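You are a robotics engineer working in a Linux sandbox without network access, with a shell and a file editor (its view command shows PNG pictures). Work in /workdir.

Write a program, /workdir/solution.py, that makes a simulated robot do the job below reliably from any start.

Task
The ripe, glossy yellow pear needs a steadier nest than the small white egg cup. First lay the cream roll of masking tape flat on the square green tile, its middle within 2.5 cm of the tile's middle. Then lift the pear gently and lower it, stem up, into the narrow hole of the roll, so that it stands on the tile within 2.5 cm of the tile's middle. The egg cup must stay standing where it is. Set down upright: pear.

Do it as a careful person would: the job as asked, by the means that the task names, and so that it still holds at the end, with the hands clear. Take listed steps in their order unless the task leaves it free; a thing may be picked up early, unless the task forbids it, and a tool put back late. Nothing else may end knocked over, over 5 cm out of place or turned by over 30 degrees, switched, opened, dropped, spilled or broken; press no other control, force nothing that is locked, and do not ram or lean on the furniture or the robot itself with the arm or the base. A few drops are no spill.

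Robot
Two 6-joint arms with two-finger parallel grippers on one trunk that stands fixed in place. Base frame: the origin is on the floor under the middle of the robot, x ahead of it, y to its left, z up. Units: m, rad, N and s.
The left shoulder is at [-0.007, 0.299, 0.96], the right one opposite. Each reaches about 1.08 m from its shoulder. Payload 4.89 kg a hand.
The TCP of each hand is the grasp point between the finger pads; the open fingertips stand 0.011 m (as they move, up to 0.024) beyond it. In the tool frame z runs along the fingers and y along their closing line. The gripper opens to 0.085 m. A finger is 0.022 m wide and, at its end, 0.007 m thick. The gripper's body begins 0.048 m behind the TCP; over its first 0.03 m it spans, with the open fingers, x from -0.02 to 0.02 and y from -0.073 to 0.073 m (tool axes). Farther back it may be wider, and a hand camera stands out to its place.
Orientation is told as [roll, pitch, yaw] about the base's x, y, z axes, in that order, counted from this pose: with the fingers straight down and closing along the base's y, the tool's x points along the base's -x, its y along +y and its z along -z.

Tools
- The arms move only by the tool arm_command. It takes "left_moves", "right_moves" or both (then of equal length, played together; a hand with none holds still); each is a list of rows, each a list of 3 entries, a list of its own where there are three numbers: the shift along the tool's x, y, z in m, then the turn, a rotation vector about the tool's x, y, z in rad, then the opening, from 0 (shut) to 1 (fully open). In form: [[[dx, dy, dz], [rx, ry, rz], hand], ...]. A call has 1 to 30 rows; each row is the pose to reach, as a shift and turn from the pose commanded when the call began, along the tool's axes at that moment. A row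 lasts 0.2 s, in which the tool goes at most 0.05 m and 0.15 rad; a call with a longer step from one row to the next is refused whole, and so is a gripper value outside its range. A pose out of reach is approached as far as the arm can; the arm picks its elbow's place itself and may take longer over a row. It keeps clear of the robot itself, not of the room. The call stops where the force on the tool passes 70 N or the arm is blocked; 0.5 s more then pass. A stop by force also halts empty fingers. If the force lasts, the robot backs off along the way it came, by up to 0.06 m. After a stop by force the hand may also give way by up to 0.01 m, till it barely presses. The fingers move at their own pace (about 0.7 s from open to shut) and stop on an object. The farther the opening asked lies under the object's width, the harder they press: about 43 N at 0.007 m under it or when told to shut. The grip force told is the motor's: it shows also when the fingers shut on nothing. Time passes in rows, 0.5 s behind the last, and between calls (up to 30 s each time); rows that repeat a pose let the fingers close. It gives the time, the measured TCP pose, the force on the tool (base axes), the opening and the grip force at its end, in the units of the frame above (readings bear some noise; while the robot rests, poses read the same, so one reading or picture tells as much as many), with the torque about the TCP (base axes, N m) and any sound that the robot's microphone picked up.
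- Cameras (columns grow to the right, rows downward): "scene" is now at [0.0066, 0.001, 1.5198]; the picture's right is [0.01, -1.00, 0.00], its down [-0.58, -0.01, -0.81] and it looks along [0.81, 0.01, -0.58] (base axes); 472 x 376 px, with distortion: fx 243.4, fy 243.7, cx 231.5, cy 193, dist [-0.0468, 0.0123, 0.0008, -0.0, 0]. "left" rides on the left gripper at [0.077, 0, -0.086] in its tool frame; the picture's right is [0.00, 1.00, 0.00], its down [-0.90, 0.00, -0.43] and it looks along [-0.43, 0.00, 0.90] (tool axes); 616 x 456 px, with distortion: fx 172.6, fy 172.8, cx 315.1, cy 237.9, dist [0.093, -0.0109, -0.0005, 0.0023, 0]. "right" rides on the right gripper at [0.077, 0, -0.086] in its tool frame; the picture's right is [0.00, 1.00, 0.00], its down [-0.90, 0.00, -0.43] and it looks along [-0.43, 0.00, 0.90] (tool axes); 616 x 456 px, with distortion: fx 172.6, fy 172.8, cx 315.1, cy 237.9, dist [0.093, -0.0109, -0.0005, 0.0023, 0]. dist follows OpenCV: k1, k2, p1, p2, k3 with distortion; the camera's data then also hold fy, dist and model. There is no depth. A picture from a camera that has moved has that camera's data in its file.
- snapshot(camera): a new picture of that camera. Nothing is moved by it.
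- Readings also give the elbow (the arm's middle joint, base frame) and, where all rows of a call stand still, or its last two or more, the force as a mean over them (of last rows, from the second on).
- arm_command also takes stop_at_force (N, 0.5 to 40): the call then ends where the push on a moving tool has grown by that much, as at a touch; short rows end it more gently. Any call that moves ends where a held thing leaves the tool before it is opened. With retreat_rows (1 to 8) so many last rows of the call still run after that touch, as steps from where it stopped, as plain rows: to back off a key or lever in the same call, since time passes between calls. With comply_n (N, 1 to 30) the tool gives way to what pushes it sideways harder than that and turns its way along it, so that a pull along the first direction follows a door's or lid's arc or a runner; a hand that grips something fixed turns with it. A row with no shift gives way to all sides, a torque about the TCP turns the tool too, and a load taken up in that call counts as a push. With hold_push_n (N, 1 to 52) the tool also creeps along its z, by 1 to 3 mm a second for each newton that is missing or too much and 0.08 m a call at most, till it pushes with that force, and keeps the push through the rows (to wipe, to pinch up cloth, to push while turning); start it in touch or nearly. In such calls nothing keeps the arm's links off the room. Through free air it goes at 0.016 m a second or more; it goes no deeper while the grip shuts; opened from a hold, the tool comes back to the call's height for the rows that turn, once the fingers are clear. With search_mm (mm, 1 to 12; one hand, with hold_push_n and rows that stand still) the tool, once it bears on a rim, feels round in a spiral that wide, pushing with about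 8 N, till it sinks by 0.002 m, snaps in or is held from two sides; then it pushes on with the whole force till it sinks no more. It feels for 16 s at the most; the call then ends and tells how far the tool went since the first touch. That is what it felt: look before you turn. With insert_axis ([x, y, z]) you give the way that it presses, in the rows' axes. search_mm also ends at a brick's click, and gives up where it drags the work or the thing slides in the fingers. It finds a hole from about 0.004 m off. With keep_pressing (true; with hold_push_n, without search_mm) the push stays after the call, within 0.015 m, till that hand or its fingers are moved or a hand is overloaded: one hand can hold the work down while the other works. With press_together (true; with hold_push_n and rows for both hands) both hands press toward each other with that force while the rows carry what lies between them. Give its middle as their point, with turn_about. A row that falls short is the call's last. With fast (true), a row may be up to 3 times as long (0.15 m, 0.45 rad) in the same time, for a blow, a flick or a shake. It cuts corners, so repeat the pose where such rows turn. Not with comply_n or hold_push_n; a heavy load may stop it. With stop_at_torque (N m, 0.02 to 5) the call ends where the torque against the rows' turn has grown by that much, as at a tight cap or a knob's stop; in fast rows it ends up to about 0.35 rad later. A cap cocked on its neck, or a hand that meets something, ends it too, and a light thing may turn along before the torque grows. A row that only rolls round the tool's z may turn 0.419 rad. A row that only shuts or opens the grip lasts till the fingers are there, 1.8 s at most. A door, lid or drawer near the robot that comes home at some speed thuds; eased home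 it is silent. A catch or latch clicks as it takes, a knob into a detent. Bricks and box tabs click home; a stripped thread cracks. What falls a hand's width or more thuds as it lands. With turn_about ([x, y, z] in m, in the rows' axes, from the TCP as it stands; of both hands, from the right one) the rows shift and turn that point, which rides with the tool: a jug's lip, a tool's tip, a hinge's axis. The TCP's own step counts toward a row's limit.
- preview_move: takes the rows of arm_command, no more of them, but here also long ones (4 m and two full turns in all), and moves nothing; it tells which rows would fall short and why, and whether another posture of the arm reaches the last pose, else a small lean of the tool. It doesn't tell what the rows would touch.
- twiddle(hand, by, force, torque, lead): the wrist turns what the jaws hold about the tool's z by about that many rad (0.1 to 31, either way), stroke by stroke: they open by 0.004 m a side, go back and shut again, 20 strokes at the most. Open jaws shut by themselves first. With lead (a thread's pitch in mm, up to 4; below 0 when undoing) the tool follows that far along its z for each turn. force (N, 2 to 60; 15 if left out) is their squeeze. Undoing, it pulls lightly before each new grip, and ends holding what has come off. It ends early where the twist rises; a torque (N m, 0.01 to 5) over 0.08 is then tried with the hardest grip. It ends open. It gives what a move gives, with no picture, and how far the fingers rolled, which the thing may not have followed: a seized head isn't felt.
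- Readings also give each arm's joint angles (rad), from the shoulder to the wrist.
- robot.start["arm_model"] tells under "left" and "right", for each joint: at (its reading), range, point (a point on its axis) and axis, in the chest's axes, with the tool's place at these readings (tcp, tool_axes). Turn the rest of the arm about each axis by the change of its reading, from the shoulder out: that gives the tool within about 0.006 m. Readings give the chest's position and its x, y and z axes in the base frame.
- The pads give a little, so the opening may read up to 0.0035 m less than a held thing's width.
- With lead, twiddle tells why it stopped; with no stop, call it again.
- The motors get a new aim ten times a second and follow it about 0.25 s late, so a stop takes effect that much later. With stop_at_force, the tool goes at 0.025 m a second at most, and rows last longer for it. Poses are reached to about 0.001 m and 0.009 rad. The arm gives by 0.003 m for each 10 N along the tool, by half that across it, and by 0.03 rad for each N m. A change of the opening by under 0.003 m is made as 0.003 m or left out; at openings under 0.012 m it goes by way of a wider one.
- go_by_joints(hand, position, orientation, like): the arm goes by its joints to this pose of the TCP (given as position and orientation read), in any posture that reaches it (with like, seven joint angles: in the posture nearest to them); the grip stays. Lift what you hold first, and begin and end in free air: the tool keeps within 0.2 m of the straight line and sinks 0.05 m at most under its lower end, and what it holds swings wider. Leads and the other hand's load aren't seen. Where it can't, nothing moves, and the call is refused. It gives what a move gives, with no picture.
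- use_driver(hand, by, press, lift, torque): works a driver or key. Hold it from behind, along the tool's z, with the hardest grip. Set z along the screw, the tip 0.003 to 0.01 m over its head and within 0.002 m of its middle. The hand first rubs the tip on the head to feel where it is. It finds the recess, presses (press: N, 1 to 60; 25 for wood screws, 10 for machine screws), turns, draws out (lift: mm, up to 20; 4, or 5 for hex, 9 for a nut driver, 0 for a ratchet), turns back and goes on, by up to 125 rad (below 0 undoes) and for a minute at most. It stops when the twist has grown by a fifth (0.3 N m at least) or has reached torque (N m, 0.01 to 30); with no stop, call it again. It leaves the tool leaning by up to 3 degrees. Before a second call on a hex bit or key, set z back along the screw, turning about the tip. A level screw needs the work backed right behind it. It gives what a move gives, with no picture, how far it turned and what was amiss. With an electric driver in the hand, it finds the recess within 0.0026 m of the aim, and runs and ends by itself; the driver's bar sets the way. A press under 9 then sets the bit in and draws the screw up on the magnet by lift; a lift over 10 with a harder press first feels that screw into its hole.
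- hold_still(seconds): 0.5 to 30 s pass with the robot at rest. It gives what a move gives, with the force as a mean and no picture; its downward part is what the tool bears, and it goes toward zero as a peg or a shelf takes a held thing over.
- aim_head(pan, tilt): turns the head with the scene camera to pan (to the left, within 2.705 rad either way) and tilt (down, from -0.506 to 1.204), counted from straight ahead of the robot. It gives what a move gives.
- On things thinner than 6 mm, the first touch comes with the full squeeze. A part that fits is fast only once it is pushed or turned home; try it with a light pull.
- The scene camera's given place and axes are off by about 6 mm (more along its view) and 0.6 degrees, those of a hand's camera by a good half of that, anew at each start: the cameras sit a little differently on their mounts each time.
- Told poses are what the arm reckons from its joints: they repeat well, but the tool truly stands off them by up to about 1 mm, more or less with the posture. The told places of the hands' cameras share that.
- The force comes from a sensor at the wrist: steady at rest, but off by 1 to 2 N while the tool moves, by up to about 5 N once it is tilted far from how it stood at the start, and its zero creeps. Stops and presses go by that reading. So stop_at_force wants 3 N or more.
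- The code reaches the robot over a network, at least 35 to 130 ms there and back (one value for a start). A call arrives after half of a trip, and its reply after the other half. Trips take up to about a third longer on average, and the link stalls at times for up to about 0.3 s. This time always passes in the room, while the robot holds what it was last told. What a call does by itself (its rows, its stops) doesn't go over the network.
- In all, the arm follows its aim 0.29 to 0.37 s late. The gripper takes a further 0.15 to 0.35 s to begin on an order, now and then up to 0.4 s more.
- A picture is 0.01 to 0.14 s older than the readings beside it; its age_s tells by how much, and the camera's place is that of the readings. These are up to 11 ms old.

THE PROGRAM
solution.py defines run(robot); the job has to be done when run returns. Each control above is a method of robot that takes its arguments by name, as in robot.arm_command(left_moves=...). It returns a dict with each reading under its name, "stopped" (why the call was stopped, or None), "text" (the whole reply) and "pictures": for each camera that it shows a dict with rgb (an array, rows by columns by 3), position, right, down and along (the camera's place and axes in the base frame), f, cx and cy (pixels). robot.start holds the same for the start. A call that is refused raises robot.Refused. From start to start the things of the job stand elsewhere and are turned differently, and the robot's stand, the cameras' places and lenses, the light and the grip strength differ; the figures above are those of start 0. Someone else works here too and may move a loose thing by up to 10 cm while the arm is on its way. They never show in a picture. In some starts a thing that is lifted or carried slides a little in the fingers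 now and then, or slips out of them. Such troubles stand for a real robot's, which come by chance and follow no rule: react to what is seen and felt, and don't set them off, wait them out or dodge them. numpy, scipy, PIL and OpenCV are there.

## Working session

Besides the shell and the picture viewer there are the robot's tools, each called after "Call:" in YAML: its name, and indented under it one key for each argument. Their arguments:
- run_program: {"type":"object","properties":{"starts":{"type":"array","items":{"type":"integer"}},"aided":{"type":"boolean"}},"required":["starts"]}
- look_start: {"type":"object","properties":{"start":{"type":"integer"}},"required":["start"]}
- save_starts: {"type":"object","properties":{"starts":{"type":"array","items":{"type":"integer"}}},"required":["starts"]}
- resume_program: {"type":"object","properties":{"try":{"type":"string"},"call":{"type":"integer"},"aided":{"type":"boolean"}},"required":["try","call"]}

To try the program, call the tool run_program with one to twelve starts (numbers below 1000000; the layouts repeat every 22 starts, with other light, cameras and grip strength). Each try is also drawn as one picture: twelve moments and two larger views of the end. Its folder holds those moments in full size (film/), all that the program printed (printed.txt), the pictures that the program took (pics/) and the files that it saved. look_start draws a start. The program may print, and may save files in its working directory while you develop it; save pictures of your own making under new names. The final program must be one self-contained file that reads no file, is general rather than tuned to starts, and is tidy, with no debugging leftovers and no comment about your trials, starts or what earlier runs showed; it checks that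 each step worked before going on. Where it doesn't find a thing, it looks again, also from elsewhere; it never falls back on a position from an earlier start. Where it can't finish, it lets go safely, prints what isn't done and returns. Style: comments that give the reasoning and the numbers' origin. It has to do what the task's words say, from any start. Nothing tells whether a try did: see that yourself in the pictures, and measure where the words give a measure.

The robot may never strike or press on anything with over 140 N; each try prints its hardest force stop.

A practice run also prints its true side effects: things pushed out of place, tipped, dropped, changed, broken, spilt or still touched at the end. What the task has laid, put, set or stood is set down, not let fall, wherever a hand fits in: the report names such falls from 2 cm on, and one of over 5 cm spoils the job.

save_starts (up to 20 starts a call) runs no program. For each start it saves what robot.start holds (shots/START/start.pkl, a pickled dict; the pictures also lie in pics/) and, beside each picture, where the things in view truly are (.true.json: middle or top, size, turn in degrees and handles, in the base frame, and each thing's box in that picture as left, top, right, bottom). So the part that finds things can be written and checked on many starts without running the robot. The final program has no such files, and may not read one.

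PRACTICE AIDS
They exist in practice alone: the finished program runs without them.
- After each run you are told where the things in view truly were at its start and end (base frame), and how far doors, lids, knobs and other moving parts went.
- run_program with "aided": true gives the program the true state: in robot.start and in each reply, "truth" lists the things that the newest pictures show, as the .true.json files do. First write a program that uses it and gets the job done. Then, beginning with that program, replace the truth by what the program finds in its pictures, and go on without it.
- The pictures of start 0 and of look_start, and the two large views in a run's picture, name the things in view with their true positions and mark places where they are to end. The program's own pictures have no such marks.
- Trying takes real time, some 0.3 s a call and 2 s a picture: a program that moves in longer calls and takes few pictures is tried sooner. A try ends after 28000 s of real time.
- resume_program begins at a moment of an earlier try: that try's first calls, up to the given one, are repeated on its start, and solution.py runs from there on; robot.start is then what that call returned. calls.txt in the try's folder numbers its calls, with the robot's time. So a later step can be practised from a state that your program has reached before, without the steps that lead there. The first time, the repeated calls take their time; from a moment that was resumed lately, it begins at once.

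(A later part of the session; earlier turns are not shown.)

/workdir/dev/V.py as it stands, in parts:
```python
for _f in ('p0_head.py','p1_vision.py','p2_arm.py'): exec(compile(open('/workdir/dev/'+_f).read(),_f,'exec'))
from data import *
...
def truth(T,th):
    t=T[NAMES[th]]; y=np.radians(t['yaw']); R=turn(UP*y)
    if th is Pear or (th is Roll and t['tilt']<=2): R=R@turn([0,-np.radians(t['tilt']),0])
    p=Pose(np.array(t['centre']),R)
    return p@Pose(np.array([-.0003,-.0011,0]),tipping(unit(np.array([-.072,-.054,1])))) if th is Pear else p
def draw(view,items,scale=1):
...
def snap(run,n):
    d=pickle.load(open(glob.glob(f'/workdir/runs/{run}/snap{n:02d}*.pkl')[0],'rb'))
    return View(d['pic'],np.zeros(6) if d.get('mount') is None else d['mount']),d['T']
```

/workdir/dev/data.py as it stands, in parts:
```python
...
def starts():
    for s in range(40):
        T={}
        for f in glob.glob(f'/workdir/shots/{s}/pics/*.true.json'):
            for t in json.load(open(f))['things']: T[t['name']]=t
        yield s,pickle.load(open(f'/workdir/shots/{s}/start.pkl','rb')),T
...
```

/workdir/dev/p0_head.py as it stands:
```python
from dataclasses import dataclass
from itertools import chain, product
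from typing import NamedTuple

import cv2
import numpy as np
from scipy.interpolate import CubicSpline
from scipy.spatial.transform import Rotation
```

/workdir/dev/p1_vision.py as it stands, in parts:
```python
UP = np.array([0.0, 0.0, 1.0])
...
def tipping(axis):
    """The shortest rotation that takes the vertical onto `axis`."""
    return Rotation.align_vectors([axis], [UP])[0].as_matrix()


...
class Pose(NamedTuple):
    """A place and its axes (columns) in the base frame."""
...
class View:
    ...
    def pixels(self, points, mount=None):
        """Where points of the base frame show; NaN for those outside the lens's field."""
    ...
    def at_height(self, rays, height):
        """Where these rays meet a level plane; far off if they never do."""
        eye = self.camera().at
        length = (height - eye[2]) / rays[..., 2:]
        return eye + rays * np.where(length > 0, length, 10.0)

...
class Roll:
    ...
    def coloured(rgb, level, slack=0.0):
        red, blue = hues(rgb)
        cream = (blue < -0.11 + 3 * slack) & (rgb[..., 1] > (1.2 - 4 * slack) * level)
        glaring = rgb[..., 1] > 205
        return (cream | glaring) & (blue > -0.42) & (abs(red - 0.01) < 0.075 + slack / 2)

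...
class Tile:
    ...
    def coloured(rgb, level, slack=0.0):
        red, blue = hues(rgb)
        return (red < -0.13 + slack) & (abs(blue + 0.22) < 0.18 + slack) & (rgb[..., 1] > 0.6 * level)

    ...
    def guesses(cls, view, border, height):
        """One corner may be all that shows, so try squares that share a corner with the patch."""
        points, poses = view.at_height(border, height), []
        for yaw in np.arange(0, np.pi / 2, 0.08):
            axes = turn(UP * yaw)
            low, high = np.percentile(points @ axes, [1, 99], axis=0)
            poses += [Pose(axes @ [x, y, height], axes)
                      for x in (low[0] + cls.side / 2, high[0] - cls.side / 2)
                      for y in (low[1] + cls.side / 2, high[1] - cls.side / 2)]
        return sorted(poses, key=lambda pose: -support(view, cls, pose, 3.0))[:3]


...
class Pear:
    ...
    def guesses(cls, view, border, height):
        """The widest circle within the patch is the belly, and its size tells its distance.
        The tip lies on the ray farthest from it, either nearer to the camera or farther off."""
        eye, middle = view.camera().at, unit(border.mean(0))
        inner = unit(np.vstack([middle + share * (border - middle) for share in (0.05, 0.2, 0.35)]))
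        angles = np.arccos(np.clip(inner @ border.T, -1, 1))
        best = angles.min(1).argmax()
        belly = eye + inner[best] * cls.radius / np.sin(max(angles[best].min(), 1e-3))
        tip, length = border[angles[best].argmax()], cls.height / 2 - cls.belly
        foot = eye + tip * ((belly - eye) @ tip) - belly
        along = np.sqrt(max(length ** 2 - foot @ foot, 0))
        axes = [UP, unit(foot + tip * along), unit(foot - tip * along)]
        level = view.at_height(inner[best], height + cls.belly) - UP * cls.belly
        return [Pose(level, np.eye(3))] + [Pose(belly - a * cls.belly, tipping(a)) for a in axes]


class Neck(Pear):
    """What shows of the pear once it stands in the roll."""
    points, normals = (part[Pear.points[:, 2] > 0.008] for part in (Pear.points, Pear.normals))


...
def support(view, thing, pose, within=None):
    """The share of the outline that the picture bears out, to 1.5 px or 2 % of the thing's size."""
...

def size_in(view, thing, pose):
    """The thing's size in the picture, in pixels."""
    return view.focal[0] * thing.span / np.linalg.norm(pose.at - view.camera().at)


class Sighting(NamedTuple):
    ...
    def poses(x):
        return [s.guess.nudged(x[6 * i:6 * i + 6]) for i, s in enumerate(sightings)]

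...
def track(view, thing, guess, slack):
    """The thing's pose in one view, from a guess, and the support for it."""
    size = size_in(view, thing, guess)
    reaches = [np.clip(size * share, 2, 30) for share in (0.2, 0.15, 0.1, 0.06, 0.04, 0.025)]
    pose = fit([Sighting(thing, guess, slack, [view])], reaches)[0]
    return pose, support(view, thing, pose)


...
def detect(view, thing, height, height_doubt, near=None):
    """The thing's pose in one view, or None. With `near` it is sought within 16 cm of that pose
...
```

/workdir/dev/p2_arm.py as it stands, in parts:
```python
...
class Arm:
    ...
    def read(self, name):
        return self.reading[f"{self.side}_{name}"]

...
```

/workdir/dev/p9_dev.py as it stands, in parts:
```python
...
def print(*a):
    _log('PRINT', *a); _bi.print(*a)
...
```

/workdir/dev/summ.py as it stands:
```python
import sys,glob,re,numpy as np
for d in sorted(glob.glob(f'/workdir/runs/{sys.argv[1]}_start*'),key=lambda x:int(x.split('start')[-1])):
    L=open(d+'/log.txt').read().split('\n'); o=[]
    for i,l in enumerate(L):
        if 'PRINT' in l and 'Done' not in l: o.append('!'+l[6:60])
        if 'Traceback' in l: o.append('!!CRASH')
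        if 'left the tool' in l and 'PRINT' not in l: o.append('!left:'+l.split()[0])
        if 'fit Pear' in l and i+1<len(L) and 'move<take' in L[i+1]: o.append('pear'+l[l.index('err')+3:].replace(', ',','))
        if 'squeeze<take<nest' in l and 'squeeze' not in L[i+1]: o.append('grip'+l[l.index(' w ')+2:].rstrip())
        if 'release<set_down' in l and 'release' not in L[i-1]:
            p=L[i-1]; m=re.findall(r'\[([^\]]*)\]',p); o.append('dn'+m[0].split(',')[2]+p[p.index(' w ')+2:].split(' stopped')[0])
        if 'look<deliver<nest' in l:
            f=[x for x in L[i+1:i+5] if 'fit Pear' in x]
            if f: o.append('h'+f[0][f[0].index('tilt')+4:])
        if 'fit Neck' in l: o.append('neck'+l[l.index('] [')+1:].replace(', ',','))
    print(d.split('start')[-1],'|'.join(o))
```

Call:
resume_program:
  try: "017_start108"
  call: 56
  aided: true

```text
start 108: the program ran to its end; ended at 123 s after 23 calls; force stops 0; side effects: pear is still touched; picture: runs/019_start108/film.png
truly, at the start (base frame, m): masking tape roll middle [0.696, 0.275, 0.947], turned 0.0 degrees; wall tile middle [0.752, -0.055, 0.924], turned 92.0 degrees; pear middle [1.037, -0.429, 1.028], turned 49.0 degrees; egg cup middle [1.04, -0.425, 0.951], turned 48.0 degrees
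truly, at the end (base frame, m): masking tape roll middle [0.751, -0.054, 0.953], turned -23.0 degrees; wall tile middle [0.752, -0.055, 0.924], turned 92.0 degrees; pear middle [0.748, -0.153, 1.043], turned 76.0 degrees; egg cup middle [1.04, -0.426, 0.951], turned 48.0 degrees; steel scourer middle [0.784, 0.17, 0.942]; dish brush middle [0.923, 0.115, 0.894], turned -9.0 degrees
truly, parts that move: kettle lid turns from 0 (shut) to 82 (open) degrees: -0 at the start, -0 to -0 on the way, -0 at the end; tap spout turns from -45 (shut) to 50 (open) degrees: 0 at the start, 0 to 0 on the way, 0 at the end
start t103.8 [-3.7  0.5  2.9] 7 49.0 0.0608 22.5 [ 0.   0.6 -1.2]
0 t105.3 [-4.2  1.1  3.1] 7 50.0 0.0608 22.6 [ 0.1  0.5 -0.3]
4 t106.9 [-4.   0.9  3.2] 5 54.0 0.0608 22.3 [ 0.5  0.3 -1.1]
8 t108.4 [-4.3  0.4  3.1] 4 60.0 0.0608 22.2 [ 0.1  0.6 -0.9]
12 t110.0 [-3.8  1.1  3. ] 3 65.0 0.0608 22.4 [ 0.3  0.7 -0.9]
16 t111.5 [-3.9  1.   2.6] 2 70.0 0.0608 22.9 [ 0.3  0.9 -1. ]
20 t113.0 [-3.6  0.8  2.7] 2 71.0 0.0608 22.8 [ 0.3  0.3 -1.2]
w t114.8 [-3.6  1.2  3.2] 2 71.0 0.0608 22.2 [ 0.3  1.1 -0.6]
w t116.5 [-4.1  0.7  2.9] 2 71.0 0.0608 22.1 [ 0.4  0.4 -1.1]
w t119.0 [-0.9  1.2  2.8] 4 76.0 0.0604 16.3 [ 0.1  1.2 -0.8]
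w t120.7 [-1.3  1.6  2.7] 4 76.0 0.0604 16.0 [ 0.3  0.5 -1.1]
w t122.5 [-0.6  1.8  2.2] 4 76.0 0.0604 16.9 [ 0.4  1.5 -1. ]
```

```bash
cd /workdir/dev && cat data.py; ls ../runs | cut -d_ -f1 | uniq -c | tr '\n' ' '; ls ../shots | tr '\n' ' '; sed -i "s/l\[l.index('err')+3:\]/l[l.find('err')+3 if 'err' in l else len(l):]/" summ.py; python3 summ.py 017 | cut -c1-220; cat t11.py
```

```text
import pickle,glob,json,numpy as np
def starts():
    for s in range(40):
        T={}
        for f in glob.glob(f'/workdir/shots/{s}/pics/*.true.json'):
            for t in json.load(open(f))['things']: T[t['name']]=t
        yield s,pickle.load(open(f'/workdir/shots/{s}/start.pkl','rb')),T
def snaps(run):
    return [(f.split('/')[-1][4:-4],pickle.load(open(f,'rb'))) for f in sorted(glob.glob(f'/workdir/runs/{run}/snap*.pkl'))]
S8=[1,2,3,4,6,7,8,9,10,11,14,19]
RO,TI='masking tape roll','wall tile'
      1 003       2 004       2 005       3 006       6 007      12 008       4 009       2 010       3 011      12 012       6 013       1 014       1 015      12 016      12 017       1 018       1 019 0 1 10 11 12 13 14 15 16 17 18 19 2 20 21 22 23 24 25 26 27 28 29 3 30 31 32 33 34 35 36 37 38 39 4 5 6 7 8 9 100 dn 0.978 0.0124 42.0|pear|grip 0.062 23.2|dn 0.998 0.062 22.5|neck [1.0,0.99,0.99] 
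101 dn 0.966 0.0144 39.3|pear|grip 0.0616 19.1|dn 0.999 0.0608 17.5|neck [1.0,1.0,0.86] 
102 dn 0.969 0.0159 21.0|pear|grip 0.0608 18.3|dn 0.999 0.0605 17.4|neck [0.99,1.0,0.9] 
103 dn 0.967 0.0124 37.2|pear|grip 0.0611 16.2|dn 0.998 0.0609 15.4|neck [1.0,1.0,0.88] 
104 dn 0.972 0.0152 35.0|pear|grip 0.0625 19.2|dn 0.996 0.0612 19.4|neck [0.87,0.87,0.91] 
105 dn 0.986 0.0123 43.0|pear|grip 0.0608 22.9|dn 0.998 0.0605 22.4|neck [0.65,0.62,0.76] 
106 dn 0.971 0.0151 41.9|pear|grip 0.0605 15.1|dn 0.994 0.0605 13.5|neck [0.57,0.59,0.84] 
107 dn 0.966 0.0124 43.2|pear|grip 0.0616 23.0|dn 0.998 0.0616 22.6|neck [0.94,0.99,0.93] 
108 dn 0.967 0.0128 25.9|pear|grip 0.0612 22.7|dn 0.993 0.0584 13.9|!Setback: no hand can bring the roll to the tile.|!Setback: no hand can bring the roll to the tile.|!Setback: no hand can bring the roll to the tile.|!S
109 dn 0.971 0.0128 38.0|pear|grip 0.062 22.0|dn 1.0 0.062 22.4|neck [0.94,0.77,0.9] 
110 dn 0.967 0.0147 43.4|pear|grip 0.0612 25.6|dn 0.998 0.0612 25.2|neck [0.89,0.87,0.85] 
111 dn 0.965 0.014 40.7|!Setback: the views of the pear don't agree.|!Setback: the views of the pear don't agree.|!Setback: the views of the pear don't agree.|!Setback: the views of the pear don't agree.|!Setback: the vi
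from V import *
import sys
runs=[r.split('/')[-1] for p in sys.argv[1:] for r in sorted(glob.glob(f'/workdir/runs/{p}_start*'))]
data=[]
for run in runs:
    fs=sorted(glob.glob(f'/workdir/runs/{run}/snap*.pkl')); idx=[i for i,f in enumerate(fs) if 'nest_pear' in f][:2]
    if len(idx)<2: continue
    S=[snap(run,i+1) for i in (idx[0]-1,idx[0],idx[1],idx[1]+1)]
    H=[snap(run,i+1) for i,f in enumerate(fs) if 'deliver' in f and i>idx[1]][:2]
    N=[snap(run,i+1) for i,f in enumerate(fs) if 'measure_nest' in f and i>idx[1]][:3]
    data.append((run,S,H,N))
def test(label):
    E=[];Q=[];EH=[];EN=[];QN=[]
    for run,S,H,N in data:
        tp=truth(S[-1][1],Pear); vs=[v for v,_ in S]
        p=fit([Sighting(Pear,Pose(tp.at+[.003,-.003,0],np.eye(3)),(.02,.003,.2),vs)],(14,10,6,4,3))[0]
        E.append(np.r_[(p.at-tp.at)*1000,np.degrees(np.cross(p.axes[:,2],tp.axes[:,2])[:2])]); Q+= [support(v,Pear,p) for v in vs]
        for v,T in H[:1]:
            t=truth(T,Pear); q,s=track(v,Pear,Pose(t.at,p.axes),(.005,.005,.15)); EH.append(np.r_[(q.at-t.at)*1000,np.degrees(q.tilt-t.tilt)])
        if N and N[-1][1]['pear']['centre'][2]<0.99:
            c=np.array(N[-1][1]['pear']['centre']); q=fit([Sighting(Neck,Pose(c,np.eye(3)),(.004,.002,.2),[v for v,_ in N])],(12,8,5,3))[0]
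            EN.append(np.r_[(q.at-c)*1000,np.degrees(q.tilt)]); QN.append(np.mean([support(v,Neck,q) for v,_ in N]))
    print(label,'\n multi',np.mean(E,0),np.std(E,0),'supp',np.percentile(Q,[0,10,50])*100,'\n hand',np.mean(EH,0),np.std(EH,0),'\n neck',np.mean(EN,0),np.std(EN,0),np.min(QN))
test('old')
old=Pear.coloured
def col(rgb,level,slack=0.0): return old(rgb,level,slack)|((slack>0)&(rgb[...,1]>225))
Pear.coloured=staticmethod(col)
for c in ((.6,.6,-1),(.7,.7,-1),(.8,.8,-1),(1,1,-1)):
    Pear.contrast=c; test(c)
```

```bash
cd /workdir/dev && cat > t21.py <<'E'
exec(open('V.py').read())
import sys,time
TR={s%22:T for s,_,T in starts() if 'pear' in T}
def pearviews(prefixes):
    out=[]
    for p in prefixes:
        for r in sorted(glob.glob(f'/workdir/runs/{p}_start*')):
            run=r.split('/')[-1]; st=int(run.split('start')[-1])
            fs=sorted(glob.glob(r+'/snap*.pkl'),key=lambda f:int(f.split('snap')[-1].split('_')[0])); idx=[i for i,f in enumerate(fs) if 'nest_pear' in f or 'measure_pear' in f][:2]
            if len(idx)<2: continue
            out.append((run,[snap(run,i+1)[0] for i in (idx[0]-1,idx[0],idx[1])],truth(TR[st%22],Pear)))
    return out
if __name__=='__main__':
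    D=pearviews(sys.argv[1:]); rng=np.random.default_rng(0); E=[]; S=[]; t0=time.time()
    for run,vs,tp in D:
        for k,v in enumerate(vs):
            for rep in range(2):
                near=Pose(tp.at+[rng.uniform(-.01,.05),rng.uniform(-.02,.02),rng.uniform(-.015,.005)],np.eye(3))
                p=detect(v,Pear,1.028,0.008,near)
                e=None if p is None else (p.at-tp.at)*1000
                if p is None or np.linalg.norm(e)>12: print(run,k,e,None if p is None else round(support(v,Pear,p),2), 'true supp',round(track(v,Pear,tp,(.003,.003,.05))[1],2))
                else: E.append(e); S.append(support(v,Pear,p))
    print(len(D),len(E),np.mean(E,0),np.std(E,0),np.percentile(S,[0,5,25,50])*100,time.time()-t0)
E
python3 t21.py 008 012 013 016 017
```

```text
012_start12 1 None None true supp 0.84
012_start12 2 [12.1  5.3 -1.5] 0.78 true supp 1.0
016_start13 2 [ 20.9   7.3 -14.9] 0.84 true supp 0.91
017_start105 0 None None true supp 0.83
017_start106 1 [-12.6   2.2  -6. ] 0.67 true supp 0.91
017_start106 1 [-10.9   0.6  -7.3] 0.68 true supp 0.91
017_start111 0 None None true supp 0.72
017_start111 2 [10.8 12.  -8.1] 0.85 true supp 0.84
017_start111 2 [10.6 11.5 -8.1] 0.85 true supp 0.84
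42 243 [-1.5  0.4  0.9] [2.3 1.9 1.4] [63.4 79.1 87.7 95.8] 8.53513240814209
```

```bash
cd /workdir/dev && cat > t22.py <<'E'
from t21 import *
D={r:(v,t) for r,v,t in pearviews(['012','016','017'])}
ims=[]
for run,k in [('012_start12',1),('012_start12',2),('016_start13',2),('017_start105',0),('017_start106',1),('017_start111',0),('017_start111',1),('017_start111',2)]:
    v,tp=D[run][0][k],D[run][1]
    c=v.pixels(tp.at[None])[0].astype(int); sl=(slice(max(c[1]-110,0)*2,(max(c[1]-110,0)+200)*2),slice((c[0]-55)*2,(c[0]+55)*2))
    im=draw(v,[(Pear,tp)],2)[sl]; m=cv2.resize((Pear.coloured(v.rgb,v.level)*155+100*(v.rgb[...,1]>225)).astype(np.uint8),None,fx=2,fy=2)[sl]
    ims.append(np.vstack([im,cv2.cvtColor(m,cv2.COLOR_GRAY2BGR)]))
cv2.imwrite('/tmp/a.png',np.hstack(ims))
v,tp=D['017_start111'][0][0],D['017_start111'][1]; c=v.pixels(tp.at[None])[0].astype(int)
print(v.rgb[c[1]-10,c[0]-36:c[0]+40:4].T.round(0)); print(v.rgb[c[1]-70:c[1]-20:4,c[0]+10].T.round(0))
E
python3 t22.py
```

```text
[[ 99. 101. 136. 167. 164. 168. 165. 178. 206. 219. 225. 229. 233. 233. 233. 233. 235. 184. 109.]
 [ 99.  99. 131. 160. 159. 163. 159. 169. 201. 221. 232. 239. 245. 247. 250. 252. 254. 190. 102.]
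 [ 97.  96.  90.  73.  75.  86.  77.  77. 103. 151. 189. 216. 239. 247. 255. 258. 262. 185.  93.]]
[[233. 233. 231. 233. 233. 230. 223. 228. 224. 228. 228. 229. 230.]
 [256. 252. 249. 253. 251. 244. 227. 234. 231. 236. 238. 240. 241.]
 [300. 293. 285. 289. 287. 261. 177. 185. 186. 198. 208. 214. 220.]]
```

View /tmp/a.png

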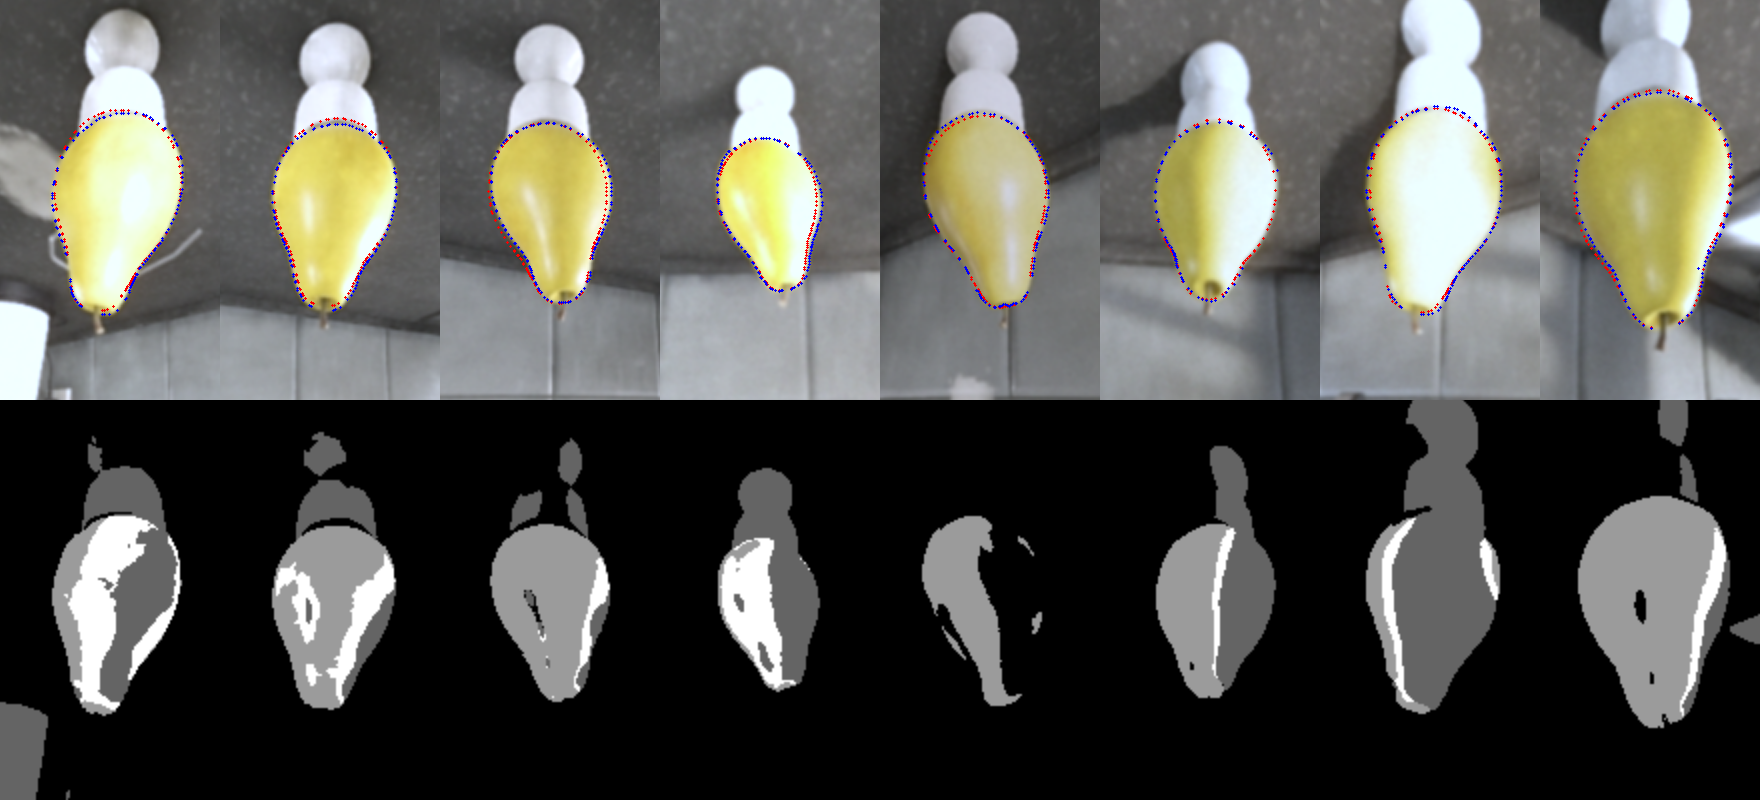

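```bash
cd /workdir/dev && python3 - <<'E'
s=open('p1_vision.py').read()
old=s[s.index("        level = view.at_height(inner[best], height + cls.belly)"):s.index("class Neck")]
new='''        level = view.at_height(inner[best], height + cls.belly) - UP * cls.belly
        # Glare may hide half of the patch, so upright poses round about are tried as well.
        steps = np.linspace(-0.8, 0.8, 7) * cls.radius
        around = [Pose(level + (x, y, 0), np.eye(3)) for x, y in product(steps, steps)]
        return likeliest(view, cls, around, 2) + [Pose(belly - a * cls.belly, tipping(a)) for a in axes]


'''
s=s.replace(old,new)
s=s.replace("return sorted(poses, key=lambda pose: -support(view, cls, pose, 3.0))[:3]","return likeliest(view, cls, poses, 3)")
s=s.replace('''def size_in(view, thing, pose):''','''def likeliest(view, thing, poses, count):
    """Those of these rough poses whose outlines come nearest to edges in the picture."""
    within = max(3.0, 0.05 * size_in(view, thing, poses[0]))
    return sorted(poses, key=lambda pose: -support(view, thing, pose, within))[:count]


def size_in(view, thing, pose):''')
open('p1_vision.py','w').write(s)
E
python3 t21.py 008 012 013 016 017; sed -i 's/p=detect(v,Pear,1.028,0.008,near)/p=detect(v,Pear,1.028,float(__import__("os").environ.get("HD",0.008)),near)/' t21.py; HD=0.003 python3 t21.py 008 012 013 016 017; cat t1.py
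```

```text
016_start13 2 [ 20.9   7.3 -14.9] 0.84 true supp 0.91
017_start105 0 [-9.7  1.7  7. ] 0.9 true supp 0.83
017_start105 0 [-9.7  1.7  7. ] 0.9 true supp 0.83
017_start111 2 [10.8 12.  -8.1] 0.85 true supp 0.84
017_start111 2 [10.6 11.5 -8.1] 0.85 true supp 0.84
42 247 [-1.4  0.5  0.9] [2.3 1.8 1.3] [65.  79.7 87.7 95.8] 15.167715072631836
012_start0 0 [12.1  2.5 -6.3] 0.86 true supp 0.99
017_start111 2 [ 8.1  9.  -6.3] 0.82 true supp 0.84
42 250 [-0.4  0.5  0.1] [3.  1.9 1.8] [65.9 79.9 86.7 93.8] 15.706568241119385
from V import *
import time
t=time.time()
for s,d,T in starts():
    v=View(d['pictures']['scene'],np.zeros(6)); o=f'{s:2d}'
    for th in (Roll,Tile,Pear):
        p,q=detect(v,th,0.9+th.rise,0.05)
        o+=f' | {th.name} {q:.2f} '+('' if p is None else str(((p.at-truth(T,th).at)*1000).round().astype(int))).ljust(16)
    print(o)
print(time.time()-t)
```

```bash
cd /workdir/runs && python3 - <<'E'
import glob,re,numpy as np
for d in sorted(glob.glob('01[2367]_start*')):
    try: L=open(d+'/log.txt').read().split('\n')
    except: continue
    P=[np.array(eval(re.search(r'\[[^\]]*\]',l).group(0))) for l in L if 'detect Roll (' in l][:3]
    if len(P)==3:
        j=[round(float(np.hypot(*(P[i+1]-P[i])[:2])),3) for i in range(2)]
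        if max(j)>0.02: print(d,j)
E
```

```text
(no output)
```

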